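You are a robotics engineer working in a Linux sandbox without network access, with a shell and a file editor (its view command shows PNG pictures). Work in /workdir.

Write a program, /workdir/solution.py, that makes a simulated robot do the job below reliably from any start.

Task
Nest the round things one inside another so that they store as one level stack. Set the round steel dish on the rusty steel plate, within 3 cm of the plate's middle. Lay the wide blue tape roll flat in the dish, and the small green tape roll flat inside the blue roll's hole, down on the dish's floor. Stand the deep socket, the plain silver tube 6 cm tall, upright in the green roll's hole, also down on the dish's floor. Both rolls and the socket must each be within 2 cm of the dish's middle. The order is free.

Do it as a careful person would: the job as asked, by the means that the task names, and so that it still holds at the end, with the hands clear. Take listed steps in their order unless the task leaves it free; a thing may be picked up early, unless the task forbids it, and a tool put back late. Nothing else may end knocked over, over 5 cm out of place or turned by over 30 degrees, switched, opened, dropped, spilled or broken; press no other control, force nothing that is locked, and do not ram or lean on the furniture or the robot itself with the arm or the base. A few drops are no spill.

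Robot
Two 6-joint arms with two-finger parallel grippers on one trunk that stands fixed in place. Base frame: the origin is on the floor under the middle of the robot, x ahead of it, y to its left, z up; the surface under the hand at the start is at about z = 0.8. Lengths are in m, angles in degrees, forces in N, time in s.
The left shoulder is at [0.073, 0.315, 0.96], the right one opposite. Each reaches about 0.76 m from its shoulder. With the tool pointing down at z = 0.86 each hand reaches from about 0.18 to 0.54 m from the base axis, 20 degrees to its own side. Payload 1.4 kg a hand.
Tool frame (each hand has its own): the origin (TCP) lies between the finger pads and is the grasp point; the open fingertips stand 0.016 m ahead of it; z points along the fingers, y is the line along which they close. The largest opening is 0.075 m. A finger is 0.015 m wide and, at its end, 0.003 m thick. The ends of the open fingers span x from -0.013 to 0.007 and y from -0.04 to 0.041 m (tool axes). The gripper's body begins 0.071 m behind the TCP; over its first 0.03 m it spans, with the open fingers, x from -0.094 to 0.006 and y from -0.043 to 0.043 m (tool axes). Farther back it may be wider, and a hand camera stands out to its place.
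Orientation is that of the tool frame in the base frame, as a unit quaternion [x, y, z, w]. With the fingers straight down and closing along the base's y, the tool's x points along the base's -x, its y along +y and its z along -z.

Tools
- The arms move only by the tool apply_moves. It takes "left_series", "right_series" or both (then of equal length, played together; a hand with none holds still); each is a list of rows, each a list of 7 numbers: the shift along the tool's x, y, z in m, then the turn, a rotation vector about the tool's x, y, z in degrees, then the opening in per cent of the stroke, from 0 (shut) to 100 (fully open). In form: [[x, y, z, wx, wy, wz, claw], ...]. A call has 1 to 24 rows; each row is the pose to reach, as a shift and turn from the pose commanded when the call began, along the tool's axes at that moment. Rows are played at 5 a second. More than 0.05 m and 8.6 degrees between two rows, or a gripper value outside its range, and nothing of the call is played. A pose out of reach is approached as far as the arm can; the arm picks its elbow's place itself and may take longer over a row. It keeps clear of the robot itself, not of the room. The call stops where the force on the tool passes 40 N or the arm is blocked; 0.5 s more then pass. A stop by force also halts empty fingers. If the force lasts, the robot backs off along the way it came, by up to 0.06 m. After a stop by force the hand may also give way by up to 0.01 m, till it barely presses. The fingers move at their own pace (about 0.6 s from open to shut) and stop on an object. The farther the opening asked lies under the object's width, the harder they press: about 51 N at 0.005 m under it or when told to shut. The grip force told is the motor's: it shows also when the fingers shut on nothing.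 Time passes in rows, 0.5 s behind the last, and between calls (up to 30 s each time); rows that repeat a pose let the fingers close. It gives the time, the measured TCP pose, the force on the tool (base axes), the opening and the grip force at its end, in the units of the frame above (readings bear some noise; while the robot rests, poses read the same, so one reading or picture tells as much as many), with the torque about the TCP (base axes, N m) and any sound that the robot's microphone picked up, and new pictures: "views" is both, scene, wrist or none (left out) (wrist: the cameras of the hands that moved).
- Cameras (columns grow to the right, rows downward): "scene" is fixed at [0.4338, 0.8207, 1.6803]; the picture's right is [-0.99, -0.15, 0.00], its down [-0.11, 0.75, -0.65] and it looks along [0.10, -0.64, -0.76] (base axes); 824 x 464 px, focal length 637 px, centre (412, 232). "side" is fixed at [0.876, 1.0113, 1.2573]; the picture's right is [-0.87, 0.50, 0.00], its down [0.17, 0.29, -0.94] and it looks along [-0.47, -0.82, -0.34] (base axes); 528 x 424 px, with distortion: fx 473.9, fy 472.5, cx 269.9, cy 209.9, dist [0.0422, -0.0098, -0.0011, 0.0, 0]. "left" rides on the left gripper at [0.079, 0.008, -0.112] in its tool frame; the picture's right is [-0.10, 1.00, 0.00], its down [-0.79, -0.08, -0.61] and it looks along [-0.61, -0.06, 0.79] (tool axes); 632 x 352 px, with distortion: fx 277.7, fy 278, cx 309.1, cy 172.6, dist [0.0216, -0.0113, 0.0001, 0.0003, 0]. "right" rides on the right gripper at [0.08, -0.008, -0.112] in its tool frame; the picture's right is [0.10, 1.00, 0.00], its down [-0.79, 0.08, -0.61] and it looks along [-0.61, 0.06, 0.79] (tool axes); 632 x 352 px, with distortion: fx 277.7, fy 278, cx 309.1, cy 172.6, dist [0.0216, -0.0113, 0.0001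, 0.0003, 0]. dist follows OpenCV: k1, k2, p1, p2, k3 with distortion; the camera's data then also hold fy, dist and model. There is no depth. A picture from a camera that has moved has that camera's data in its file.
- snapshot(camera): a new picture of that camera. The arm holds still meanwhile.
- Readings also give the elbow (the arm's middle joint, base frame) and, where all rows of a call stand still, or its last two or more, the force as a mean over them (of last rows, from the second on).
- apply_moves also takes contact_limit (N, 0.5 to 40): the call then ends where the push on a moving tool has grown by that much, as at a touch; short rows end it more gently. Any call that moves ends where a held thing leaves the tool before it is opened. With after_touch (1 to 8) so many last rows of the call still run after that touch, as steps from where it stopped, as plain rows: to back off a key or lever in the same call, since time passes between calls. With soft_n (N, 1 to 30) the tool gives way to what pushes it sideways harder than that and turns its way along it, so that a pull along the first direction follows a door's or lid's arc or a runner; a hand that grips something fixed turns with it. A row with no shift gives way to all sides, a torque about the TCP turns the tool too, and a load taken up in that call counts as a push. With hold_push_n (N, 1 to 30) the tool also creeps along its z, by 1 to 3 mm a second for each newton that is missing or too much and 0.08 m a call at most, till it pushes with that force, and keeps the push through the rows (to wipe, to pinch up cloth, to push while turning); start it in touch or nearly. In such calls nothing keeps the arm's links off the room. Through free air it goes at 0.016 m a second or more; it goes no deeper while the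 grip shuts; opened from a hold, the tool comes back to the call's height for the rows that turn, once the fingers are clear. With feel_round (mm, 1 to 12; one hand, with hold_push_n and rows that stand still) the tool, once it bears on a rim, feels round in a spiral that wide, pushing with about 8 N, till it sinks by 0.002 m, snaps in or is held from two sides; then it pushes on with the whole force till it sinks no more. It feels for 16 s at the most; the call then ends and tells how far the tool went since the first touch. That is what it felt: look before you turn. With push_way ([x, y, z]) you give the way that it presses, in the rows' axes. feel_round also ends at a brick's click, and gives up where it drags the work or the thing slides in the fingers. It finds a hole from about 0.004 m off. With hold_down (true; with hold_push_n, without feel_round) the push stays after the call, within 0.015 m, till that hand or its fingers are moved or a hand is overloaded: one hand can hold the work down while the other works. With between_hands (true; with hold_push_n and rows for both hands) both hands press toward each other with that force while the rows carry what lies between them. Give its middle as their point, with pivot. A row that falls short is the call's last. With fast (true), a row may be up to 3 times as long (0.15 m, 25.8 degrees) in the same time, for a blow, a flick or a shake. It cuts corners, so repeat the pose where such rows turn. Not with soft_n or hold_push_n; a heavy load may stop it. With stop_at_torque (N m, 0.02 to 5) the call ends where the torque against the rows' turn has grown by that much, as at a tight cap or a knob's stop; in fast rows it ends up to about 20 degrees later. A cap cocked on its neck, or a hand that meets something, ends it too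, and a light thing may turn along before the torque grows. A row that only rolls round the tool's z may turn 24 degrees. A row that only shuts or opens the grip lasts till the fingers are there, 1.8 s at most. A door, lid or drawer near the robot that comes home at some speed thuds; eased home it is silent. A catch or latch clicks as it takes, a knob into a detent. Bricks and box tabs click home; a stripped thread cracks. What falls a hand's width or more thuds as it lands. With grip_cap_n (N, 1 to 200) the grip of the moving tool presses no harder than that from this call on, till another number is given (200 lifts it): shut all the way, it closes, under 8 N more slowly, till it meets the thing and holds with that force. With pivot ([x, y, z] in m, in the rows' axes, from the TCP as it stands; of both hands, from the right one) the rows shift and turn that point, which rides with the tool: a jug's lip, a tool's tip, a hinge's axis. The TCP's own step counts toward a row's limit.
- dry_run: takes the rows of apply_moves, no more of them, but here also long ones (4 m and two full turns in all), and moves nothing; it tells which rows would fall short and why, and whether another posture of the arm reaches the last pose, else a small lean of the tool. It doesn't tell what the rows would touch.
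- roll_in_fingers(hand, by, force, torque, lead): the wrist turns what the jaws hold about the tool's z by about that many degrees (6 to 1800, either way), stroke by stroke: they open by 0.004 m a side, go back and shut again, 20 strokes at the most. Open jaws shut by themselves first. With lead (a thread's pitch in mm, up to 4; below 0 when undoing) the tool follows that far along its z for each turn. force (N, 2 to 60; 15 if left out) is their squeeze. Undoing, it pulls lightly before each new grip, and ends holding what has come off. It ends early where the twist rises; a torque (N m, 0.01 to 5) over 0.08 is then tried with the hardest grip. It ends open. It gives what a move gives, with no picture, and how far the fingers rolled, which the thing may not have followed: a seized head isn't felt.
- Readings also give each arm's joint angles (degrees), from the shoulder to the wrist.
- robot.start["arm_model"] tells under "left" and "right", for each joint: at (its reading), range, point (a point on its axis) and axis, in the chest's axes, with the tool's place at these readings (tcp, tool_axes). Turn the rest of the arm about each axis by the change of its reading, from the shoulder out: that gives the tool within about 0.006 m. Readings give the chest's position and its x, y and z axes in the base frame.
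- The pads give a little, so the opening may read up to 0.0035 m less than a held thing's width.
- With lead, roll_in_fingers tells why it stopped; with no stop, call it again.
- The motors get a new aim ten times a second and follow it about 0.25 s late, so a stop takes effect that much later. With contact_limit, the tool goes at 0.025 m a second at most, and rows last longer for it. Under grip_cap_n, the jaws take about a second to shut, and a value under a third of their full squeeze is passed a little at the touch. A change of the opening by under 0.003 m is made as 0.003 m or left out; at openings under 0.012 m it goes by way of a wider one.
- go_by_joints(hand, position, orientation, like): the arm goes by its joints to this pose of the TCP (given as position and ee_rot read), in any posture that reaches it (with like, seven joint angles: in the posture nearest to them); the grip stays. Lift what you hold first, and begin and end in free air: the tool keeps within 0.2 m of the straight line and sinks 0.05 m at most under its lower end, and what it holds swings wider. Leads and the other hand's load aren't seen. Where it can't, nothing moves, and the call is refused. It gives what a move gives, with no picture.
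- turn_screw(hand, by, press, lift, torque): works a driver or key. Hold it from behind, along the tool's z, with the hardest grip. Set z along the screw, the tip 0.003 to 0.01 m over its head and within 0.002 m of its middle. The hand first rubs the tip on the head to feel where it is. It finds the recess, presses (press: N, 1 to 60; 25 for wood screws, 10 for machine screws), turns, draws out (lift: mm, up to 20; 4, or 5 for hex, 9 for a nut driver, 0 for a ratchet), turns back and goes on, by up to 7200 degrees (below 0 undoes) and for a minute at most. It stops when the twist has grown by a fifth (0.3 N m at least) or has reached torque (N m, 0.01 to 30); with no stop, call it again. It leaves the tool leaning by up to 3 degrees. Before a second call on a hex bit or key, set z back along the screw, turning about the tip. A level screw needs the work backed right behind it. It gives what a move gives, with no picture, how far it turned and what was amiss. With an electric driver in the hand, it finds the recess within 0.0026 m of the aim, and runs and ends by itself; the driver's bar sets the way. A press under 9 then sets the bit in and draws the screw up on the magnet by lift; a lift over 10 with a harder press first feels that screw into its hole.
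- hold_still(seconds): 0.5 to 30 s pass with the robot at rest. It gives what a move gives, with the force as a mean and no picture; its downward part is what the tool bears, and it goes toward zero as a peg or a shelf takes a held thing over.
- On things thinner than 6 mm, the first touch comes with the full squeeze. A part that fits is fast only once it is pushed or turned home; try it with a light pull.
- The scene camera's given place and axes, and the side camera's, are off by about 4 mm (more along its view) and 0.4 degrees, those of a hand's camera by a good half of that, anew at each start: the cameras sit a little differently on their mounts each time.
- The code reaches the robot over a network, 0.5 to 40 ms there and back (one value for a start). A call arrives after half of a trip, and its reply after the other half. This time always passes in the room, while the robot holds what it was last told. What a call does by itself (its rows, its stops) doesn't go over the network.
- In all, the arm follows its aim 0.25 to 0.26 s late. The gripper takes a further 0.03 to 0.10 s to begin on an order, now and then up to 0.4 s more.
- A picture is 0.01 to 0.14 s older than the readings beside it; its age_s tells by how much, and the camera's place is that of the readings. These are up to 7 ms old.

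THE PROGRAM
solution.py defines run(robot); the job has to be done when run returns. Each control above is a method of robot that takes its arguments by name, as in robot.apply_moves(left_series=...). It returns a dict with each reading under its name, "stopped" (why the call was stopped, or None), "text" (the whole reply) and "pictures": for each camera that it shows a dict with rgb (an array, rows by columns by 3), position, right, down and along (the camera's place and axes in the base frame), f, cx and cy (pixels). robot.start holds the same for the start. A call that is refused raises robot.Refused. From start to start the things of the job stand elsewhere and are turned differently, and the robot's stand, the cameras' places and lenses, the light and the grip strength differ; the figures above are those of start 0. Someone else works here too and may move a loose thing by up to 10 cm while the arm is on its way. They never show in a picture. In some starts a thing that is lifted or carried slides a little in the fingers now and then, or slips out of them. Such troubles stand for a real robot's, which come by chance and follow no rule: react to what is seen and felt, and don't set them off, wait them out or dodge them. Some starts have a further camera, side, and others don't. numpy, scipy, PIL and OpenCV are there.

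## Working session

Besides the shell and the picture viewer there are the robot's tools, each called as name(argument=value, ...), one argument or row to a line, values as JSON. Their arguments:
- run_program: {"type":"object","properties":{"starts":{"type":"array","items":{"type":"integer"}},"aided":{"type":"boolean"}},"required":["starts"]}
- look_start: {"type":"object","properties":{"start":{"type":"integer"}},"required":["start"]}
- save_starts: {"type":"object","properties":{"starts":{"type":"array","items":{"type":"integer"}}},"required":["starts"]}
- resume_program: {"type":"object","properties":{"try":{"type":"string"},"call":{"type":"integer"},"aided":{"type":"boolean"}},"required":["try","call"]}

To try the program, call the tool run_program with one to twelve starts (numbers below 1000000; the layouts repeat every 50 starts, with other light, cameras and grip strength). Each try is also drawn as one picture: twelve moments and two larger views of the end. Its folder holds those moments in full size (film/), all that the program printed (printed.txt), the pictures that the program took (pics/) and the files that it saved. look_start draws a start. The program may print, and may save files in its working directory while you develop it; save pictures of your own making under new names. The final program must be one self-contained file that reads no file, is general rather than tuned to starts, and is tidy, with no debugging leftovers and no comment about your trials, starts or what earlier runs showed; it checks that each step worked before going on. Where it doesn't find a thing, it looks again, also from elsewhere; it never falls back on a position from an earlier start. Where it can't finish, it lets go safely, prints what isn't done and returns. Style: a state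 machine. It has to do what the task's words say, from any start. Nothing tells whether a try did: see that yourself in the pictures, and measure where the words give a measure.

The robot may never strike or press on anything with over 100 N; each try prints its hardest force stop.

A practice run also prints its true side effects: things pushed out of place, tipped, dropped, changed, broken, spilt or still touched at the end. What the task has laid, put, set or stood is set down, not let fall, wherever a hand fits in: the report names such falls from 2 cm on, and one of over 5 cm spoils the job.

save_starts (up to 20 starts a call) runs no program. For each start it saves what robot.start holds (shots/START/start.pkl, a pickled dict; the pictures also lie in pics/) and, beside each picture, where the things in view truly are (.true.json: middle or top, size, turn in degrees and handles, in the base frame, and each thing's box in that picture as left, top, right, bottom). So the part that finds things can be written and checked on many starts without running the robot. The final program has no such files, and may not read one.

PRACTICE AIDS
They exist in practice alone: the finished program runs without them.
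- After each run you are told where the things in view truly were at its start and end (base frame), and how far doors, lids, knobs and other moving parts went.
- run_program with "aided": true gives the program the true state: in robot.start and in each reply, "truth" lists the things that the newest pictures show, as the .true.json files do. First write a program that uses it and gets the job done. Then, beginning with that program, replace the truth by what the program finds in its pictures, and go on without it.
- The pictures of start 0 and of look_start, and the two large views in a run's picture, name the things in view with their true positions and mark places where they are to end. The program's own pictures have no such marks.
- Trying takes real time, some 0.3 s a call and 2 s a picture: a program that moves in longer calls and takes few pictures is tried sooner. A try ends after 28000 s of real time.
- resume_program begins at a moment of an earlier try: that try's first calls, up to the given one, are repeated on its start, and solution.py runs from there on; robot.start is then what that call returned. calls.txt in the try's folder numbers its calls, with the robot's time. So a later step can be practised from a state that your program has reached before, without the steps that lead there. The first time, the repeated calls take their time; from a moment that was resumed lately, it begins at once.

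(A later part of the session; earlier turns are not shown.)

```bash
cd /workdir && cat src/c_arm.py src/d_plan.py
```

```text
# ---------------------------------------------------------------- the arms

LOWEST = np.array([-148, -88, 2, -88, 2, -118])
HIGHEST = np.array([173, 118, 175, 88, 178, 118])
HOME = np.array([0, 26.8, 93.2, 59.7, 90, 0])            # the posture in which the tool's place reads true
FRICTION = np.array([0.2, 0.75, 0.6, 0.4, 0.35, 0.3])    # by which each joint trails its aim
DROOP = np.array([0, 0.3, 0, 0.5, 0, 0])                 # of each joint, with its link held out level
PLAY = 0.12                                              # of each joint, from one move to the next
ERROR_SPREAD = np.array([0.35, 0.25, 0.25, 2.5, 2, 2.5] + [0.001] * 3 + [0.25] * 3)
STROKE = 0.075
CAMERA = np.array([0.08, 0.0, -0.112])


class Setback(Exception):
    """A step that did not go as planned."""


class Linkage:
    """The kinematics of one arm and the errors of its readings. All of it works on stacks."""

    def __init__(self, side):
        self.sign = 1 if side == "right" else -1
        self.base = np.array([0.06, -0.3 * self.sign, 0.96])
        self.mount = np.eye(4)    # the fingers' place as the camera sees it
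        self.assume(np.zeros(12))

    def assume(self, errors):
        """Takes on the joints' offsets and the shift and turn of the hand."""
        self.bias, self.wrist = errors[:6], nudge(errors[6:])
        self.origin = shift(self.forward(HOME)[:3, 3] - self.forward(HOME + self.offsets(HOME))[:3, 3])

    def offsets(self, joints):
        return self.bias + DROOP * np.sin(np.radians(np.cumsum(joints * [0, 1, 1, 1, 0, 0], -1)))

    def frames(self, joints):
        q = np.moveaxis(joints, -1, 0)
        return list(itertools.accumulate([
            shift(self.base) @ turn("z", self.sign * q[0]),
            shift(0.02, 0, 0) @ turn("y", q[1]),
            shift(0, 0, 0.264) @ turn("y", q[2]),
            shift(-0.06, 0, 0.245) @ turn("y", q[3]),
            shift(0, 0, 0.0738) @ turn("x", self.sign * (q[4] - 90)),
            turn("z", self.sign * q[5]) @ shift(0.0438, 0, 0.1667)], np.matmul))

    def forward(self, joints):
        return self.frames(joints)[-1]

    def backward(self, poses):
        """The joints at which poses are read; the elbow is straight where they are out of reach."""
        x, y, z = np.moveaxis((poses @ shift(-0.0438, 0, -0.1667))[..., :3, 3] - self.base, -1, 0)
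        heading = np.arctan2(y, x)
        axes = turn("z", -np.degrees(heading)) @ poses
        pitch = np.arctan2(axes[..., 0, 2], axes[..., 2, 2]) % (2 * np.pi)
        yaw = np.arcsin(np.clip(-axes[..., 1, 2], -1, 1))
        roll = np.arctan2(axes[..., 1, 0], axes[..., 1, 1])
        out, up = np.hypot(x, y) - 0.02 - 0.0738 * np.sin(pitch), z - 0.0738 * np.cos(pitch)
        upper, lower = 0.264, np.hypot(0.245, 0.06)
        bend = np.arccos(np.clip((out ** 2 + up ** 2 - upper ** 2 - lower ** 2) / (2 * upper * lower), -1, 1))
        shoulder = np.arctan2(out, up) - np.arctan2(lower * np.sin(bend), upper + lower * np.cos(bend))
        elbow = bend + np.arctan2(0.06, 0.245)
        return np.degrees(np.stack([self.sign * heading, shoulder, elbow, pitch - shoulder - elbow,
                                    np.pi / 2 + self.sign * yaw, self.sign * roll], -1))

    def tool_at(self, joints):
        return self.origin @ self.forward(joints + self.offsets(joints)) @ self.wrist

    def joints_for(self, tools):
        joints = self.backward(inverse(self.origin) @ tools @ inverse(self.wrist))
        return joints - self.offsets(joints)

    def correction(self, joints, play=0.0):
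        """The motion that takes the camera from where it is read to where it is."""
        return self.tool_at(joints + play) @ inverse(self.forward(joints) @ self.mount)

    def heading(self, point):
        return np.degrees(np.arctan2(point[1] - self.base[1], point[0] - self.base[0]))

    @staticmethod
    def strain(joints):
        """The cost of a posture: infinite at the joints' limits and with the elbow straight."""
        room = np.minimum(np.minimum(joints - LOWEST, HIGHEST - joints).min(-1), (joints[..., 2] - 18) / 2)
        cost = ((joints[..., 4] - 90) / 35) ** 2 + (joints[..., 5] / 80) ** 2 + 12 / np.maximum(room, 1)
        return np.where(room > 3, cost, np.inf)

    def calibrate(self, postures, eyes, matches):
        """Finds the errors with which all views agree on the places of marks on the bench."""
        which = np.vstack([np.tile(key, (len(pairs), 1)) for key, pairs in matches.items()])
        rays = np.vstack(list(matches.values())) - eyes[which]
        spread = 0.003 * np.linalg.norm(rays, axis=-1).mean(1, keepdims=True)
        undo = inverse(self.correction(postures))

        def gaps(state):
            self.assume(state[:12] * ERROR_SPREAD)
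            moves = self.correction(postures, PLAY * state[12:].reshape(-1, 6)) @ undo
            eye = carry(moves, eyes[:, None])[which, 0]
            ray = (moves[which, :3, :3] @ rays[..., None])[..., 0]
            spots = eye + ray * (TABLE - eye[..., 2:]) / ray[..., 2:]
            return ((spots[:, 0, :2] - spots[:, 1, :2]) / spread).ravel()

        state = np.zeros(12 + postures.size)
        for scale in (60, 20, 8, 4, 3):
            offsets = gaps(state)
            slopes = np.array([(offsets - gaps(state + delta)) * 1e3 for delta in 1e-3 * np.eye(len(state))]).T
            state += refine(slopes, offsets, state, (scale, scale))
        self.assume(state[:12] * ERROR_SPREAD)


class Arm(Linkage):
    """An arm on the robot. It leads each joint by its friction and learns the sag under a load."""

    def __init__(self, robot, side):
        super().__init__(side)
        self.robot, self.side = robot, side
        self.read(robot.start)
        self.aim = self.joints
        self.sag = np.zeros(6)
        self.opening = self.width
        self.load = None    # the held shape and its pose in the tool frame

    def read(self, reply):
        self.width = reply[self.side + "_width"]
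        joints = np.delete(np.array(reply[self.side + "_joint angles"], float), 2)
        places = self.forward(joints + np.vstack([np.zeros(6), 0.1 * np.eye(6)]))[:, :3, 3]
        slopes = (places[1:] - places[0]).T / 0.1
        miss = reply[self.side + "_position"] - places[0]
        self.joints = joints + slopes.T @ np.linalg.solve(slopes @ slopes.T + 1e-6 * np.eye(3), miss)

    @property
    def tool(self):
        return self.tool_at(self.joints)

    def held(self):
        return [(self.load[0], self.tool @ self.load[1])] if self.load else []

    def picture(self):
        return self.robot.snapshot(camera=self.side)["pictures"][self.side]

    def view(self, picture=None, joints=None):
        """The corrected view of the hand's camera: a new one, or that of an earlier picture."""
        if picture is None:
            picture, joints = self.picture(), self.joints
        view = View(picture, self.correction(joints))
        view.mask_hand(self.tool_at(joints), self.width)
        return view

    def find_fingers(self, pictures):
        """Measures where the fingers stand before the camera, from pictures with different backgrounds."""
        mean = np.mean([picture["rgb"] for picture in pictures], axis=0)
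        view = View(dict(pictures[-1], rgb=mean), inverse(self.forward(self.joints)))
        found = fit(Fingers(self.width), np.eye(4), view, [], np.diag([0.002] * 3 + [0.2] * 3), (16, 12, 8, 5, 3, 2))
        if found.share > 0.5:
            self.mount = found.pose

    def balls(self, joints, opening):
        """The centres and radii of balls that stand for the hand, its load and the links."""
        rows = Fingers(opening).balls()
        if self.load:
            skin = carry(self.load[1], self.load[0].skin())
            rows = np.vstack([rows, np.c_[skin, np.zeros(len(skin))]])
        elbow, wrist = (frame[..., None, :3, 3] for frame in self.frames(joints)[2:4])
        forearm = elbow + np.linspace(0, 1, 5)[:, None] * (wrist - elbow)
        return np.concatenate([carry(self.tool_at(joints), rows[:, :3]), forearm], -2), np.r_[rows[:, 3], [0.055] * 5]

    def clearance(self, joints, solids, opening=None):
        centres, radii = self.balls(joints, self.opening if opening is None else opening)
        return np.min([(shape.distance(carry(inverse(pose), centres)) - radii).min(-1) for shape, pose in solids], 0)

    def play(self, aims):
        moves = inverse(self.forward(self.aim)) @ self.forward(np.array(aims))
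        turns = Rotation.from_matrix(moves[:, :3, :3]).as_rotvec(degrees=True)
        rows = np.c_[moves[:, :3, 3], turns, np.full(len(moves), np.clip(100 * self.opening / STROKE, 0, 100))]
        reply = self.robot.apply_moves(**{self.side + "_series": rows.tolist()})
        self.read(reply)
        self.aim = aims[-1]
        if reply["stopped"]:
            self.aim = self.joints
            raise Setback(f"the {self.side} arm stopped: {reply['stopped']}")

    def anchor(self):
        """Gives the arm an absolute aim where it stands, so that the relative rows start from a known pose."""
        pose = self.forward(self.joints)
        reply = self.robot.go_by_joints(hand=self.side, position=pose[:3, 3].tolist(),
                                        orientation=Rotation.from_matrix(pose[:3, :3]).as_quat().tolist(),
                                        like=np.insert(self.joints, 2, 0).tolist())
        self.aim, self.sag = self.joints, np.zeros(6)
        self.read(reply)

    def grip(self, opening):
        self.opening = opening
        self.play([self.aim] * 3)

    def relax(self):
        """Aims at where the arm stands, so that it does not spring when the fingers open."""
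        self.sag = np.zeros(6)
        self.play([(self.aim + self.joints) / 2, self.joints, self.joints])

    def follow(self, postures, step=0.03, free=True):
        """Goes through postures, easing in and out. In free air it learns the sag from where it ends."""
        corners = np.vstack([self.joints, postures])
        path = np.vstack([np.linspace(a, b, 8, endpoint=False) for a, b in zip(corners, corners[1:])] + [corners[-1]])
        places = self.forward(path)[:, :3, 3]
        turned = np.diff(np.c_[path[:, 0], path[:, 1:4].sum(1), path[:, 4:]], axis=0)
        rows = np.maximum(np.linalg.norm(np.diff(places, axis=0), axis=1) / step, np.linalg.norm(turned, axis=1) / 5)
        rows = np.r_[0, np.cumsum(rows + 1e-9)]
        calls = int(np.ceil(1.5 * rows[-1] / 22))
        for call in range(calls):
            time = np.linspace(0, 1, int(np.ceil(1.5 * rows[-1] / calls)) + 2)[1:]
            marks = (call + time * time * (3 - 2 * time)) * rows[-1] / calls
            goals = np.array([np.interp(marks, rows, column) for column in path.T]).T
            aims, last, way, lead = [], self.joints, np.zeros(6), self.aim - self.joints
            for goal in [*goals, goals[-1]]:
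                moving = np.abs(goal - last) > np.where(way == np.sign(goal - last), 0, 0.15)
                way, last = np.where(moving, np.sign(goal - last), way), np.where(moving, goal, last)
                earlier, lead = lead, np.where(way != 0, self.sag + FRICTION * way, lead)
                aims.append(last + (earlier + lead) / 2)
            self.play(aims)
            if np.abs(last - self.joints).max() > 7:
                raise Setback(f"the {self.side} arm is held back")
            if free:
                self.sag = np.clip(self.sag + 0.6 * (way != 0) * (last - self.joints), -3, 3)

    def miss(self, tool, weights=(1, 1, 1)):
        return np.linalg.norm((self.tool[:3, 3] - tool[:3, 3]) * weights)

    def glide(self, tool, step=0.012, free=True):
        """Takes the tool along a straight line."""
        start = self.tool
        way = difference(tool, start)
        postures = self.joints_for(np.array([nudge(way * part, start[:3, 3]) @ start for part in (0.25, 0.5, 0.75, 1)]))
        self.follow(np.clip(postures, LOWEST + [1, 1, 15, 1, 1, 1], HIGHEST - 1), step, free)

    def settle(self, tool, within=0.0015, weights=(1, 1, 0.5)):
        for _ in range(5):
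            if self.miss(tool, weights) > within:
                self.glide(tool)

    def travel(self, goal, solids):
        """Goes to a posture by the shortest clear way, lifted and drawn in as far as that takes."""
        ends = np.array([self.joints, goal])
        tools = self.tool_at(ends)
        inward = unit((self.base - tools[:, :3, 3]) * [1, 1, 0])
        least = np.minimum(self.clearance(ends, solids) - 0.004, 0.015)
        routes = [(0.0, ends)]
        for level, *pulls in itertools.product(tools[:, 2, 3].min() + np.array([0, 0.02, 0.04, 0.07, 0.11, 0.16, 0.22, 0.3]),
                                               *[(0, 0.05, 0.1, 0.17, 0.25)] * 2):
            steps = inward * np.array(pulls)[:, None] + np.maximum(level - tools[:, 2:3, 3], 0) * UP
            vias = np.clip(self.joints_for(shift(steps) @ tools), LOWEST + 4, HIGHEST - 4)
            if (vias[:, 2] > 22).all() and (np.abs(vias[:, 0] - ends[:, 0]) < 25).all():
                routes.append((np.linalg.norm(steps * [1, 1, 2], axis=1).sum() + 0.01, np.vstack([ends[0], vias, goal])))
        for _, route in sorted(routes, key=lambda entry: entry[0]):
            path = np.vstack([np.linspace(a, b, 2 + int(np.abs(b - a).max() / 1.5)) for a, b in zip(route, route[1:])])
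            beyond = np.linalg.norm(self.tool_at(path)[:, None, :3, 3] - tools[:, :3, 3], axis=-1)
            if (self.clearance(path, solids) > np.minimum((least + 0.1 * beyond).min(1), 0.015)).all():
                return self.follow(route[1:], 0.022 if self.load else 0.03)
        raise Setback(f"no clear way for the {self.side} arm")


# ---------------------------------------------------------------- ways to hold things

HOVER = 0.045
PAD = np.array([-0.003, 0.0, 0.007])    # the middle of a finger's pad, in the tool frame


@dataclass
class Grasp:
    tool: np.ndarray    # in the thing's frame
    width: float        # of what the fingers close on
    opening: float      # on the way in
    release: float      # on letting go
    cost: float
    exit: np.ndarray    # from the grasp to the pose above it, in base axes


def pinch(point, tilt, lean=0.0):
    return shift(point) @ turn("x", lean) @ aimed(0, tilt) @ shift(-PAD)


def edgewise(tool, way):
    """The part of a way along which the fingers can pass what is between them."""
    return way - tool[:3, 1] * (tool[:3, 1] @ way)


def grasps(shape):
    """The dish and the blue roll are taken by their wall, the others across their width."""
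    tilts = range(5, 51, 5)
    if shape is DISH:
        ways = [(pinch((0, side * 0.07, 0.032), tilt, -side * 16), 0.002, 0.032, 0.016, tilt)
                for tilt in tilts for side in (-1, 1)]
    elif shape is BLUE:
        ways = [(pinch((0, side * 0.047, 0.02), tilt), 0.018, 0.04, 0.023, tilt) for tilt in tilts for side in (-1, 1)]
    elif shape is GREEN:
        ways = [(pinch((0, 0, 0.0135 + 0.00007 * tilt), tilt), 0.062, STROKE, STROKE, tilt) for tilt in tilts[:8]]
    else:
        ways = [(pinch((0, 0, 0.043), tilt), 0.025, 0.05, 0.04, tilt) for tilt in range(15, 66, 5)]
    return [Grasp(*way, ((tilt - 10) / 20) ** 2, HOVER * UP) for *way, tilt in ways]


def rim_grasps(socket):
    """Nearly level grasps of the end of the socket that stands out over the box's rim."""
    ways = []
    for tilt in range(58, 91, 4):
        tip = 0.016 * np.cos(np.radians(tilt)) + 0.006 * np.sin(np.radians(tilt))
        tool = shift(0, 0, TABLE + CARTON.height + 0.003 - socket[2, 3] + tip) @ aimed(0, tilt) @ shift(0, 0, -0.007)
        ways.append(Grasp(tool, 0.025, 0.044, 0.044, ((tilt - 66) / 12) ** 2, np.array([-0.02, 0, 0.06])))
    return ways


def cheapest(arm, tools, way, solids, opening, tries=8):
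    """The cost and index of the best of some tool poses that is clear, as is the pose way from it."""
    joints = arm.joints_for(np.stack([tools, shift(way) @ tools], 1))
    costs = arm.strain(joints).max(1)
    order = [k for k in np.argsort(costs)[:tries] if np.isfinite(costs[k])]
    if not order:
        return np.inf, None
    room = arm.clearance(joints[order], solids, opening).min(1)
    costs = np.where(room > 0.001, costs[order] + 0.02 / (np.abs(room) + 0.004), np.inf)
    return costs.min(), order[costs.argmin()]


def best_turn(arm, pose, grasp, way, solids):
    """The cost of the best turn about a thing's axis at which a grasp can be had, and that turn."""
    turns = turn("z", np.arange(0, 360, 5))
    cost, index = cheapest(arm, pose @ turns @ grasp.tool, way, solids, grasp.opening, 14)
    return cost, turns[index or 0]


def viewpoints(point, orientation, distance):
    """Tool poses from which the camera has a point in the part of its picture before the fingers."""
    sight = np.array([-np.sin(np.radians(27)), 0, np.cos(np.radians(27))])
    return shift(point) @ orientation @ shift(-CAMERA - np.multiply.outer(distance, sight))
```

```bash
cd /workdir && cat src/e_scene.py
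```

```text
# ---------------------------------------------------------------- what stands where

ORDER = (DISH, GREEN, BLUE, SOCKET)
NEST = {DISH: PLATE, GREEN: DISH, BLUE: GREEN, SOCKET: GREEN}
LEEWAY = {DISH: 0.017, GREEN: 0.01, BLUE: 0.011, SOCKET: 0.009}    # from the middle of the nest
SHELF = TABLE + 0.164    # what the things in the box stand on
PARKED = np.array([-30, -18, 120, 58, 90, 0.0])
OTHER_HAND = Round("other hand", 0.14, 0.0, 0.4)


class Scene:
    """The furniture and the things of the job, as last measured."""

    def __init__(self, arms, carton):
        self.arms = arms
        self.edge = carton[0, 3] - CARTON.length / 2 - 0.3    # of the bench, on the robot's side
        self.furniture = {CARTON: carton, PLANK: shift(-0.01, 0.85, 0) @ shift(carton[:3, 3])}
        self.poses = {}
        self.riders = {}    # the dish's contents in its frame, while its own pose is unknown

    def standing(self, *without):
        loads = [entry for arm in self.arms for entry in arm.held()]
        return [entry for entry in [*self.furniture.items(), *self.poses.items(), *loads] if entry[0] not in without]

    def obstacles(self, arm, *without):
        other, = (candidate for candidate in self.arms if candidate is not arm)
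        return [(BENCH, shift(self.edge - 0.012 + BENCH.length / 2, 0, 0)), (STAND, shift(-0.04, 0, 0)),
                (CLUTTER, self.furniture[CARTON] @ shift((CARTON.length - CLUTTER.length) / 2, 0, 0)),
                (OTHER_HAND, shift(*other.frames(PARKED)[4][:2, 3], 0.9)),
                *self.standing(*without, *(shape for shape, _ in arm.held()))]

    def room(self, points, *without):
        return np.min([shape.distance(carry(inverse(pose), points)) for shape, pose in self.standing(*without)], 0)

    def top(self, shape):
        return carry(self.poses[shape], shape.height * UP)

    def boxed(self, pose):
        return CARTON.distance(carry(inverse(self.furniture[CARTON]), pose[:3, 3])) < 0

    def free_spots(self, shape):
        """Places on the bench with room round a thing, each with the cost of being near others or the edge."""
        x, y = np.meshgrid(self.edge + shape.outer + np.arange(0.04, 0.3, 0.025), np.arange(-0.3, 0.46, 0.05))
        spots = np.c_[x.ravel(), y.ravel(), np.full(x.size, TABLE)]
        room = self.room(spots + 0.02 * UP, shape) - shape.outer
        costs = 0.1 / (spots[:, 0] - self.edge) + 0.1 / np.maximum(room, 0.01)
        return zip(shift(spots[room > 0.045]), costs[room > 0.045])

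    # ---- the stack

    def contents(self):
        return [shape for shape in ORDER[1:] if {shape, DISH} <= self.poses.keys()
                and apart(self.poses[shape], self.poses[DISH]) < DISH.floor_radius]

    def on_floor(self, point):
        """The pose of a thing that stands on the dish's floor under a point."""
        dish = self.poses[DISH]
        return dish @ shift(*carry(inverse(dish), point)[:2], DISH.floor)

    def seat(self, shape):
        """Where a thing belongs. The blue roll has to clear both the green one and the dish's wall."""
        nest = self.poses[NEST[shape]]
        if shape is DISH:
            return shift(carry(nest, PLATE.height * UP))
        middle = 0.7 * nest[:3, 3] + 0.3 * self.poses[DISH][:3, 3] if shape is BLUE else nest[:3, 3]
        return shift(self.on_floor(middle)[:3, 3])

    def in_nest(self, shape):
        """Whether a thing lies level, all the way down and near the middle of its nest."""
        if not {shape, DISH, NEST[shape]} <= self.poses.keys():
            return False
        pose = self.poses[shape]
        covered = set(self.contents()) & set(ORDER[ORDER.index(shape) + 1:])
        return (apart(pose, self.poses[NEST[shape]]) < LEEWAY[shape] * (1.6 if covered else 1) and slope(pose) < 5
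                and abs(pose[2, 3] - self.seat(shape)[2, 3]) < 0.008
                and (shape is DISH or apart(pose, self.poses[DISH]) < 0.02))

    # ---- measuring

    def forget(self, shape):
        for other in self.contents() if shape is DISH else ():
            self.riders[other] = inverse(self.poses[DISH]) @ self.poses.pop(other)
        self.poses.pop(shape, None)
        self.riders.pop(shape, None)

    def put(self, shape, pose):
        """Notes the pose of a thing. What is in the dish goes with it."""
        self.forget(shape)
        self.poses[shape] = pose = raised(pose, max(0.0, TABLE - pose[2, 3]))
        while shape is DISH and self.riders:
            other, lie = self.riders.popitem()
            self.poses[other] = pose @ lie

    def rested(self, shape):
        """The pose of a thing, levelled and at the nearest height at which it can rest."""
        pose = self.poses[shape]
        if shape in self.contents():
            return self.on_floor(pose[:3, 3])
        base = min((TABLE, TABLE + PLATE.height, SHELF), key=lambda height: abs(height - pose[2, 3]))
        return shift(*pose[:2, 3], base) @ turn("z", np.degrees(np.arctan2(pose[1, 0], pose[0, 0])))

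    def measure_stack(self, view):
        """Measures the dish, its contents and the plate anew. Returns what the view bears out and what it denies."""
        seen, missed = set(), set()
        for shape in (DISH, *self.contents(), PLATE):
            if shape in self.poses:
                if DISH in seen and shape is not PLATE:
                    found = fit(shape, self.on_floor(self.poses[shape][:3, 3]), view, self.standing(shape), SEATED)
                else:
                    found = fit_resting(shape, self.rested(shape), view, self.standing(shape))
                if found.share > 0.72 and found.shown > 0.18:
                    self.put(shape, found.pose)
                    seen.add(shape)
                elif found.share < 0.5 and found.shown > 0.15:
                    missed.add(shape)
        return seen, missed

    def haunts(self, shape):
        """Where a thing may rest: the height, and the middle and half size of the area."""
        yield TABLE, np.array([self.edge + 0.3, 0.05]), np.array([0.33, 0.55])
        if shape is SOCKET:
            yield SHELF, self.furniture[CARTON][:2, 3] - [0.09, 0], np.array([0.09, 0.15])
        if shape is not PLATE and PLATE in self.poses:
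            yield TABLE + PLATE.height, self.poses[PLATE][:2, 3], np.array([0.09, 0.09])
        if shape in ORDER[1:] and DISH in self.poses:
            yield self.poses[DISH][2, 3] + DISH.floor, self.poses[DISH][:2, 3], np.array([0.06, 0.06])

    def verify(self, shape, guess, view):
        found = fit_resting(shape, guess, view, self.standing(shape))
        return found if found.share > 0.75 and found.shown > (0.18 if shape is PLATE else 0.25) else None

    def search(self, shape, view, near=None):
        """The best match for a thing in a view, anywhere or near a point."""
        best, merit, reach = None, 0, 0.13 if shape is SOCKET else 0.2
        for base, middle, half in self.haunts(shape):
            low, high = middle - half, middle + half
            if near is not None:
                low, high = np.maximum(low, near[:2] - reach), np.minimum(high, near[:2] + reach)
            if (low < high).all():
                area = np.c_[low - shape.reach, high + shape.reach]
                for score, guess in propose(shape, view, area, base, self.standing(shape)):
                    possible = base == SHELF or self.room(guess[:3, 3] + 0.01 * UP, PLATE, *ORDER) > 0
                    found = possible and self.verify(shape, guess, view)
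                    if found and score * found.share ** 2 > merit:
                        best, merit = found, score * found.share ** 2
        return best

    def search_under_dish(self, view):
        """The best match for the plate under the dish, which hides its rust."""
        guesses = shift(*self.poses[DISH][:2, 3], TABLE) @ turn("z", np.arange(0, 180, 10))
        fits = filter(None, (self.verify(PLATE, guess, view) for guess in guesses))
        return max(fits, key=lambda found: found.share ** 3 * found.shown, default=None)

    def spot(self, shape, views):
        """Searches views for a thing of which no pose is known; tells whether it is found."""
        for view in views:
            found = shape not in self.poses and self.search(shape, view)
            if found:
                self.put(shape, found.pose)
        return shape in self.poses

    def sight(self, shape, view, near):
        """Measures a thing where it was, or else near a point; tells whether it is there."""
        found = shape in self.poses and self.verify(shape, self.rested(shape), view)
        found = found or self.search(shape, view, near)
        if not found and shape is PLATE and DISH in self.poses and self.poses[DISH][2, 3] > TABLE + 0.006:
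            found = self.search_under_dish(view)
        if not found and shape in self.poses and shape in ORDER[:3]:
            askew = fit_widely(shape, self.poses[shape], view, self.standing(shape), LOOSE)
            found = askew.share > 0.8 and askew.shown > 0.4 and askew
        if found:
            self.put(shape, found.pose)
        return bool(found)

    def lookouts(self, arm, point, size):
        """Postures for a look at a point, the best first and each well apart from those before."""
        if arm.load:
            lie = arm.load[1]
            orientations = turn("z", np.arange(0, 360, 10)) @ inverse(lie) @ shift(lie[:3, 3])
            aside = np.copysign(0.09, lie[1, 3])
        else:
            swing, tilt, roll = grid(np.arange(-45, 46, 15), np.arange(0, 81, 10), (-90, -45, 0, 45, 90))
            orientations, aside = aimed(arm.heading(point) + swing, tilt, roll), 0.0
        which, distance = grid(np.arange(len(orientations)), 0.17 + size + np.array([0, 0.04, 0.1]))
        tools = viewpoints(point, orientations[which], distance) @ shift(0, aside, 0)
        joints, eyes = arm.joints_for(tools), carry(tools, [CAMERA])[:, 0]
        slant = np.degrees(np.arccos(unit(eyes - point)[:, 2]))
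        costs = arm.strain(joints) + (np.maximum(slant - 25, 0) / 20) ** 2 + 12 * distance
        taken = []
        for k in np.argsort(costs)[:np.isfinite(costs).sum()]:
            if all(np.linalg.norm(eyes[k] - eye) > 0.08 for eye in taken) and not any(
                    shape.hides(carry(inverse(pose), [point]), carry(inverse(pose), eyes[k]), 0.003)[0]
                    for shape, pose in self.furniture.items()
            ) and arm.clearance(joints[k], self.obstacles(arm), STROKE) > 0.025:
                taken.append(eyes[k])
                yield joints[k]
```

```bash
cd /workdir && cat src/f_job.py
```

```text
# ---------------------------------------------------------------- the job

ROUNDS = 10      # of planning for each thing
SETBACKS = 12    # after which the job is given up


class State(Enum):
    SURVEY = auto()
    CHOOSE = auto()
    PLAN = auto()
    DRAG = auto()
    GRASP = auto()
    PLACE = auto()
    SEEK = auto()
    CHECK = auto()
    RECOVER = auto()
    FINISH = auto()
    END = auto()


@dataclass
class Transfer:
    cost: float
    arm: Arm
    grasp: Grasp
    pick: np.ndarray           # the turn about the thing's axis at which it is taken
    spot: np.ndarray = None    # where it is set down for a new grasp, if not in its nest
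    attempts: int = 0          # at setting it down


class Job:
    def __init__(self, robot):
        self.robot = robot
        self.arms = [Arm(robot, side) for side in ("left", "right")]
        self.scene = self.thing = self.transfer = None
        self.surveyed = False
        self.seen_by = {}    # the arm whose camera last measured each thing
        self.nested = set()
        self.rounds = dict.fromkeys(ORDER, 0)
        self.setbacks = 0

    def run(self):
        state = State.SURVEY
        while state is not State.END:
            try:
                state = getattr(self, state.name.lower())()
            except (Setback, self.robot.Refused) as trouble:
                print(f"{state.name.lower()}: {trouble}")
                self.setbacks += 1
                state = State.RECOVER if self.setbacks < SETBACKS + 6 else State.END
        left = [shape.name for shape in ORDER if shape not in self.nested]
        print("Not in place: " + ", ".join(left) if left else "All four things are nested on the plate.")

    # ---- moving

    def go(self, posture, opening=None):
        if opening is not None and not self.arm.load:
            self.arm.opening = opening
        self.arm.travel(posture, self.scene.obstacles(self.arm))

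    def park(self, arm):
        if np.abs(arm.joints - PARKED).max() > 5:
            arm.travel(PARKED, self.scene.obstacles(arm))

    def take_up(self, arm):
        """Makes an arm the working one and has the other out of its way."""
        for other in self.arms:
            if other is not arm:
                self.arm = other
                self.park(other)
        self.arm = arm

    # ---- looking

    def fixed_views(self):
        return [View(self.robot.snapshot(camera=name)["pictures"][name])
                for name in ("scene", "side") if name in self.robot.start["pictures"]]

    def looks(self, point, size, count):
        for posture in itertools.islice(self.scene.lookouts(self.arm, point, size), count):
            self.go(posture, STROKE)
            yield self.arm.view()

    def sight(self, shape, view, near):
        there = self.scene.sight(shape, view, near)
        self.seen_by[shape] = self.arm if there else None
        return there

    def clues(self, shape):
        """Points to look at for a thing, and how often: where it was, where the fixed cameras have it, all over."""
        scene = self.scene
        in_box = [carry(scene.furniture[CARTON], [-0.11, y, CARTON.height + 0.015]) for y in (0.11, -0.05)]
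        if shape in scene.poses:
            yield scene.top(shape), 2
        elif shape is SOCKET and self.rounds[SOCKET] == 1:
            yield in_box[0], 2
        if shape is PLATE and DISH in scene.poses and scene.poses[DISH][2, 3] > TABLE + 0.006:
            scene.forget(shape)
            yield scene.poses[DISH][:3, 3], 3
        if not self.arm.load:
            self.park(self.arm)
        for view in self.fixed_views():
            scene.forget(shape)
            if scene.spot(shape, [view]):
                yield scene.top(shape), 2
        on_bench = [np.array([scene.edge + x, y, TABLE + 0.02])
                    for x, y in ((0.15, 0.3), (0.38, 0.3), (0.15, 0.1), (0.15, -0.1), (0.15, -0.3), (0.15, 0.5))]
        for point in on_bench + (in_box if shape is SOCKET else []):
            scene.forget(shape)
            yield point, 1
        scene.forget(shape)

    def locate(self, shape, arm=None):
        """Looks for a thing with a hand's camera till it is found, and has a second look if it is off to a side."""
        for point, count in self.clues(shape):
            self.take_up(arm or self.arms[int(point[1] < -0.08 and point[2] < SHELF)])
            for _ in range(3):
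                if not any(self.sight(shape, view, point) for view in self.looks(point, shape.reach, count)):
                    break
                aim, point, count = point, self.scene.top(shape), 2
                if np.linalg.norm(point - aim) < 0.05:
                    return
        raise Setback(f"the {shape.name} is not to be found")

    def confirm(self, pose):
        """Measures the thing from close by; tells whether it is still about where the plan has it."""
        if not self.sight(self.thing, self.arm.view(), pose[:3, 3]):
            return False
        change = difference(self.scene.poses[self.thing], pose)
        return np.linalg.norm(change[:3]) < 0.015 and np.linalg.norm(change[3:]) < 10

    def inspect(self, view):
        """Measures how the thing lies in the fingers; tells whether it is seen there."""
        arm = self.arm
        (thing, pose), = arm.held()
        axes, pad, solids = np.kron(np.eye(2), arm.tool[:3, :3]), carry(arm.tool, PAD), self.scene.standing(thing)
        found = fit(thing, pose, view, solids, axes * [0.002, 0.001, 0.002, 2, 1.5, 1.5], about=pad)
        if found.share < 0.8 or found.strayed > 3:
            swing = [1.5, 2, 1.5] if thing is SOCKET else [4, 7, 3]
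            slid = fit_widely(thing, raised(pose, -0.006), view, solids, axes * [0.006, 0.001, 0.008, *swing], pad)
            found = slid if slid.share > found.share + 0.05 or found.strayed > 3 else found
        seen = found.share > 0.6 and found.shown > 0.2
        if seen:
            arm.load = thing, inverse(arm.tool) @ found.pose
        return seen

    def holding(self):
        """Whether the thing is in the fingers. The dish's wall is too thin for their opening to tell."""
        arm = self.arm
        return abs(arm.width - self.transfer.grasp.width) < 0.006 and (self.inspect(arm.view()) or self.thing is not DISH)

    def calibrate(self, arm, middle):
        """Looks at the bench from several sides and corrects the arm's readings by its grain."""
        self.take_up(arm)
        scene, pictures, postures = self.scene, [], []
        for x, y, swing, tilt in ((0.15, 0.14, 0, 10), (0.15, 0.06, -40, 0), (0.17, 0.06, -35, 30), (0.18, 0.02, 0, 35),
                                  (0.17, 0, 35, 30), (0.15, 0, 40, 0), (0.15, -0.04, 0, 0), (0.15, -0.14, 0, 15)):
            for back in (0, 0.04, 0.08):
                point = np.array([scene.edge + x - back / 2, middle - arm.sign * (y - back), TABLE])
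                posture = arm.joints_for(viewpoints(point, aimed(arm.heading(point) - arm.sign * swing, tilt), 0.25))
                if np.isfinite(arm.strain(posture)) and arm.clearance(posture, scene.obstacles(arm), STROKE) > 0.03:
                    self.go(posture, STROKE)
                    pictures.append(arm.picture())
                    postures.append(arm.joints)
                    break
        arm.find_fingers(pictures)
        views = [arm.view(*entry) for entry in zip(pictures, postures)]
        grains = [grain(view, scene.standing()) for view in views]
        matches = {(i, j): match(grains[i], grains[j]) for i, j in itertools.combinations(range(len(views)), 2)}
        if sum(len(pairs) > 0 for pairs in matches.values()) < 4:
            raise Setback(f"the {arm.side} hand sees too little of the bench")
        arm.calibrate(np.array(postures), np.array([view.eye for view in views]), matches)
        return [arm.view(*entry) for entry in zip(pictures, postures)]

    # ---- planning

    def neighbours(self, pose):
        """The parts of the stack among which the fingers have to work at a pose."""
        poses = self.scene.poses
        if DISH in poses and apart(pose, poses[DISH]) < DISH.floor_radius:
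            return DISH, PLATE, *self.scene.contents()
        return (PLATE,) if pose[2, 3] > TABLE + 0.008 else ()

    def holds(self, arm, pose):
        """The grasps that an arm can have on the thing at a pose, each with its cost and turn."""
        scene, thing, near = self.scene, self.thing, self.neighbours(pose)
        solids = scene.obstacles(arm, thing, *near)
        if thing is DISH and BLUE in near:
            solids.append((replace(BLUE, outer=BLUE.outer - 0.004), scene.poses[BLUE]))
        for grasp in rim_grasps(pose) if thing is SOCKET and scene.boxed(pose) else grasps(thing):
            if set(near) - {thing, PLATE}:
                grasp = replace(grasp, opening=grasp.release)
            cost, pick = best_turn(arm, pose, grasp, grasp.exit, solids)
            if np.isfinite(cost):
                yield cost + grasp.cost, grasp, pick

    def landing(self, arm, goal, grasp):
        """The cost of setting the thing down at a goal with a grasp, and the best turn for that."""
        solids = self.scene.obstacles(arm, self.thing, *self.neighbours(goal))
        return best_turn(arm, raised(goal, 0.003), grasp, HOVER * UP, solids)

    def direct(self, pose):
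        """The best transfer of the thing from a pose into its nest."""
        seat = self.scene.seat(self.thing)
        ways = [Transfer(cost + self.landing(arm, seat, grasp)[0], arm, grasp, pick)
                for arm in self.arms for cost, grasp, pick in self.holds(arm, pose)]
        return min((way for way in ways if np.isfinite(way.cost)), key=lambda way: way.cost, default=None)

    def stopovers(self, arm, pose, cost, grasp, pick):
        """Transfers to free spots on the bench."""
        for spot, risk in self.scene.free_spots(self.thing):
            more = self.landing(arm, spot, grasp)[0] + risk + 3 * apart(spot, pose)
            if np.isfinite(more):
                yield Transfer(cost + more, arm, grasp, pick, spot)

    def staged(self, pose):
        """The best transfer of the thing to a spot from which it can be put into its nest."""
        ways = [way for arm in self.arms for hold in sorted(self.holds(arm, pose), key=lambda hold: hold[0])[:3]
                for way in self.stopovers(arm, pose, *hold)]
        return next((way for way in sorted(ways, key=lambda way: way.cost)[:40] if self.direct(way.spot)), None)

    def as_held(self):
        return replace(self.transfer.grasp, tool=inverse(self.arm.load[1]))

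    def goal(self):
        """Where the thing is to go. The blue roll leaves more room on the side of the fingers."""
        if self.transfer.spot is not None:
            return self.transfer.spot
        aside = 0.0025 * unit((self.arm.tool - self.arm.held()[0][1])[:3, 3] * [1, 1, 0])
        return shift(aside * (self.thing is BLUE)) @ self.scene.seat(self.thing)

    def hooks(self, arm, pose):
        """Tool poses, from the thing's place, in which the shut fingers reach into it; the best first."""
        swing, tilt, roll, inset = grid(range(-30, 31, 10), range(26, 63, 4), range(-90, 91, 15), (0.025, 0.015))
        tips = turn("z", arm.heading(pose[:3, 3]) + swing) @ shift(inset - self.thing.inner, 0, self.thing.height - 0.01)
        hooks = tips @ aimed(0, tilt, roll) @ shift(0.001, 0, -0.016)
        joints = arm.joints_for(shift(pose[:3, 3]) @ hooks)
        costs = arm.strain(joints) + (tilt / 25) ** 2 - 400 * inset
        clear = arm.clearance(joints, self.scene.obstacles(arm, self.thing), 0.0) > 0.004
        return [hooks[k] for k in np.argsort(costs) if clear[k] and np.isfinite(costs[k])][:30]

    def pulls(self, arm, pose):
        """Clear ways along which to draw the thing, each with the cost of the grasp at its end."""
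        for length, veer in itertools.product((0.06, 0.1, 0.14, 0.19), (0, -20, 20)):
            way = carry(turn("z", arm.heading(pose[:3, 3]) + veer), [-length, 0, 0])
            path = pose[:3, 3] + np.linspace(0.25, 1, 4)[:, None] * way
            if self.scene.room(path, self.thing).min() > self.thing.outer + 0.01:
                costs = [cost for cost, _, _ in self.holds(arm, shift(0.8 * way) @ pose)]
                if costs:
                    yield min(costs) + 20 * length, arm, way

    # ---- the states

    def survey(self):
        left, right = self.arms
        for arm in self.arms:
            arm.anchor()
            if self.scene is None:
                arm.follow([np.r_[arm.joints[0], PARKED[1:]], PARKED])
            else:
                self.park(arm)
        views = self.fixed_views()
        carton = find_carton(views)
        if carton is None:
            raise Setback("the cardboard box is not to be seen")
        self.scene = scene = Scene(self.arms, carton)
        glance = right.picture(), right.joints
        pail = scene.furniture[PAIL] = find_pail([views[0], right.view(*glance)], scene.standing())
        for shape in (BLUE, GREEN, DISH, PLATE):
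            scene.spot(shape, views)
        scene.furniture[PAIL] = shift(0.09 * unit((right.base - pail[:3, 3]) * [1, 1, 0])) @ pail
        close = self.calibrate(right, -0.12)
        scene.furniture[PAIL] = find_pail([views[0], right.view(*glance), *close[:2]], scene.standing(PAIL))
        close += self.calibrate(left, 0.2)
        for shape in (BLUE, GREEN, DISH, PLATE):
            scene.spot(shape, close)
        self.surveyed = True
        return State.CHOOSE

    def choose(self):
        waiting = [shape for shape in ORDER if shape not in self.nested]
        if not waiting or self.setbacks >= SETBACKS or self.rounds[waiting[0]] >= ROUNDS:
            return State.FINISH
        self.thing = waiting[0]
        self.rounds[self.thing] += 1
        return State.PLAN

    def plan(self):
        scene, thing, nest = self.scene, self.thing, NEST[self.thing]
        for shape in (*([] if thing is DISH else [DISH]), nest, thing):
            if not self.seen_by.get(shape) or shape not in scene.poses:
                self.locate(shape)
        if scene.in_nest(thing):
            self.nested.add(thing)
            return State.CHOOSE
        pose = scene.poses[thing]
        self.transfer = (None if scene.boxed(pose) else self.direct(pose)) or self.staged(pose)
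        if not self.transfer:
            return State.DRAG
        self.take_up(self.transfer.arm)
        if thing is DISH and self.seen_by[nest] is not self.arm:
            self.locate(nest, self.arm)
        if scene.boxed(pose) and self.seen_by[thing] is not self.arm:
            self.locate(thing, self.arm)
        return State.GRASP

    def drag(self):
        """Hooks the shut fingers into a thing that is out of reach and draws it to where it can be grasped."""
        scene, thing = self.scene, self.thing
        pose = scene.poses[thing]
        pulls = [pull for arm in self.arms for pull in self.pulls(arm, pose)] if thing is not SOCKET else []
        for _, arm, way in sorted(pulls, key=lambda pull: pull[0]):
            path = shift(pose[:3, 3] + np.linspace(0, 1, 5)[:, None] * way)
            for hook in self.hooks(arm, pose):
                joints = arm.joints_for(np.concatenate([path, raised(path[[0, -1]], 0.03)]) @ hook)
                if np.isfinite(arm.strain(joints)).all() \
                        and arm.clearance(joints, scene.obstacles(arm, thing), 0.0).min() > 0.003:
                    self.pull(arm, hook, way)
                    return State.CHOOSE
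        raise Setback(f"no grasp fits the {thing.name} where it is")

    def pull(self, arm, hook, way):
        poses, thing = self.scene.poses, self.thing
        self.take_up(arm)
        self.go(arm.joints_for(raised(shift(poses[thing][:3, 3]) @ hook, 0.03)), 0.0)
        if self.confirm(poses[thing]):
            tool = shift(poses[thing][:3, 3]) @ hook
            arm.settle(raised(tool, 0.016))
            arm.glide(tool)
            for part in (0.33, 0.67, 1):
                arm.glide(shift(part * way) @ tool, free=False)
            arm.settle(shift(0.96 * way + 0.035 * UP) @ tool, 0.005, (1, 1, 1))
            self.scene.put(thing, shift(way) @ poses[thing])
            self.seen_by[thing] = None

    def grasp(self):
        scene, thing, arm, grasp = self.scene, self.thing, self.arm, self.transfer.grasp
        hold, pose = self.transfer.pick @ grasp.tool, scene.poses[thing]
        back = edgewise(pose @ hold, grasp.exit)
        self.go(arm.joints_for(shift(back) @ pose @ hold), grasp.opening)
        if not scene.boxed(pose) and not self.confirm(pose):
            return State.CHOOSE
        tool = scene.poses[thing] @ hold
        arm.settle(shift(0.55 * back) @ tool)
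        arm.glide(tool)
        arm.settle(tool, 0.0015)
        if arm.miss(tool) > 0.006:
            raise Setback(f"the fingers do not get round the {thing.name}")
        arm.grip(0.0)
        if abs(arm.width - grasp.width) > 0.006:
            raise Setback(f"the fingers closed to {arm.width} m, not on the {thing.name}")
        scene.forget(thing)
        arm.load = thing, inverse(hold)
        arm.glide(shift(grasp.exit) @ arm.tool)
        arm.settle(shift(grasp.exit) @ tool, 0.006, (1, 1, 1))
        if not self.holding():
            raise Setback(f"the {thing.name} is not in the fingers")
        return State.PLACE

    def place(self):
        scene, thing, arm, transfer = self.scene, self.thing, self.arm, self.transfer
        nest = NEST[thing] if transfer.spot is None else None
        transfer.attempts += 1
        cost, put = self.landing(arm, self.goal(), self.as_held())
        if not np.isfinite(cost):
            raise Setback(f"the {thing.name} cannot be set down as it is held")

        def tool(height):
            return raised(self.goal(), height) @ put @ inverse(arm.load[1])

        self.go(arm.joints_for(tool(HOVER)))
        borne_out = not nest or transfer.attempts > 1
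        for height in (HOVER, 0.03):
            arm.settle(tool(height), 0.003)
            view = arm.view()
            self.inspect(view)
            seen, missed = scene.measure_stack(view) if nest else ((), ())
            borne_out = nest in seen or (borne_out and nest not in missed)
            if nest in missed:
                break
        if not borne_out:
            arm.glide(tool(HOVER))
            return State.SEEK
        if nest and thing is not DISH:
            arm.settle(tool(0.025), 0.0012, (1, 1, 0.3))
        arm.glide(tool(0.006), 0.006)
        if arm.tool[2, 3] < tool(0.012)[2, 3]:
            arm.settle(tool(0.005), 0.002, (1, 1, 0))
        arm.glide(tool(-0.002 if nest else -0.005), 0.004, free=False)
        seen = self.inspect(arm.view())
        (_, pose), = arm.held()
        down = pose[2, 3] < self.goal()[2, 3] + 0.009 and slope(pose) < 9
        if not down and (nest or (seen and transfer.attempts < 5)):
            raise Setback(f"the {thing.name} does not go down level")
        arm.relax()
        arm.load, self.seen_by[thing] = None, None
        scene.put(thing, pose)
        arm.grip(transfer.grasp.release)
        above = shift(edgewise(arm.tool, HOVER * UP)) @ arm.tool
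        arm.glide(above, 0.008)
        arm.settle(above, 0.012, (1, 1, 1))
        return State.CHECK

    def seek(self):
        """Looks for the nest with the load in hand. If the stack has been moved, the load has to wait on the bench."""
        base = PLATE if self.thing is DISH else DISH
        before = self.scene.poses[base]
        self.locate(base, self.arm)
        if self.transfer.attempts >= 3 or (base is DISH and apart(before, self.scene.poses[base]) > 0.008):
            self.set_aside()
        return State.PLACE

    def set_aside(self):
        ways = self.stopovers(self.arm, self.arm.tool, 0.0, self.as_held(), self.transfer.pick)
        self.transfer.spot = min(ways, key=lambda way: way.cost, default=self.transfer).spot

    def check(self):
        """Looks at the stack from up to three sides and notes what is well nested."""
        scene = self.scene
        expected, self.nested = self.nested | set(filter(scene.in_nest, ORDER)), set()
        if not expected:
            return State.CHOOSE
        if DISH not in scene.poses:
            self.locate(DISH)
        point = scene.top(DISH)
        for view in self.looks(point, DISH.outer - 0.03, 3):
            if self.sight(DISH, view, point):
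                seen, missed = scene.measure_stack(view)
                doubts = (expected - seen) | (missed & {PLATE})
                if doubts:
                    lost = {shape for shape in (*ORDER, PLATE) if shape in doubts and not scene.sight(shape, view, point)}
                    seen = scene.measure_stack(view)[0] - ({DISH} if PLATE in lost else set())
                self.nested |= {shape for shape in seen & expected if scene.in_nest(shape)}
            if self.nested == expected:
                break
        for shape in expected:
            self.seen_by[shape] = self.arm if shape in self.nested else None
        if DISH not in self.nested:
            self.seen_by[PLATE] = None
        return State.CHOOSE

    def recover(self):
        """Frees the hand, finds out whether it still holds the thing and picks the way on."""
        arm, scene, transfer = self.arm, self.scene, self.transfer
        if not self.surveyed:
            return State.SURVEY if self.setbacks < 3 else State.FINISH
        arm.grip(arm.opening if arm.load or arm.opening > 0 else arm.width + 0.008)
        if arm.load and not self.holding():
            (thing, pose), = arm.held()
            arm.load = None
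            scene.put(thing, shift(*pose[:2, 3], SHELF if scene.boxed(raised(pose, -0.08)) else TABLE))
            arm.grip(transfer.grasp.release)
        if arm.clearance(arm.joints, scene.obstacles(arm)) < 0.012:
            arm.glide(raised(arm.tool, HOVER))
        arm.anchor()
        self.seen_by.clear()
        if not arm.load:
            return State.CHECK
        if transfer.attempts >= 2 or self.setbacks >= SETBACKS or NEST[self.thing] not in scene.poses:
            self.set_aside()
        return State.PLACE

    def finish(self):
        for arm in self.arms if self.scene else ():
            self.arm = arm
            self.park(arm)
        return State.END


def run(robot):
    Job(robot).run()
```

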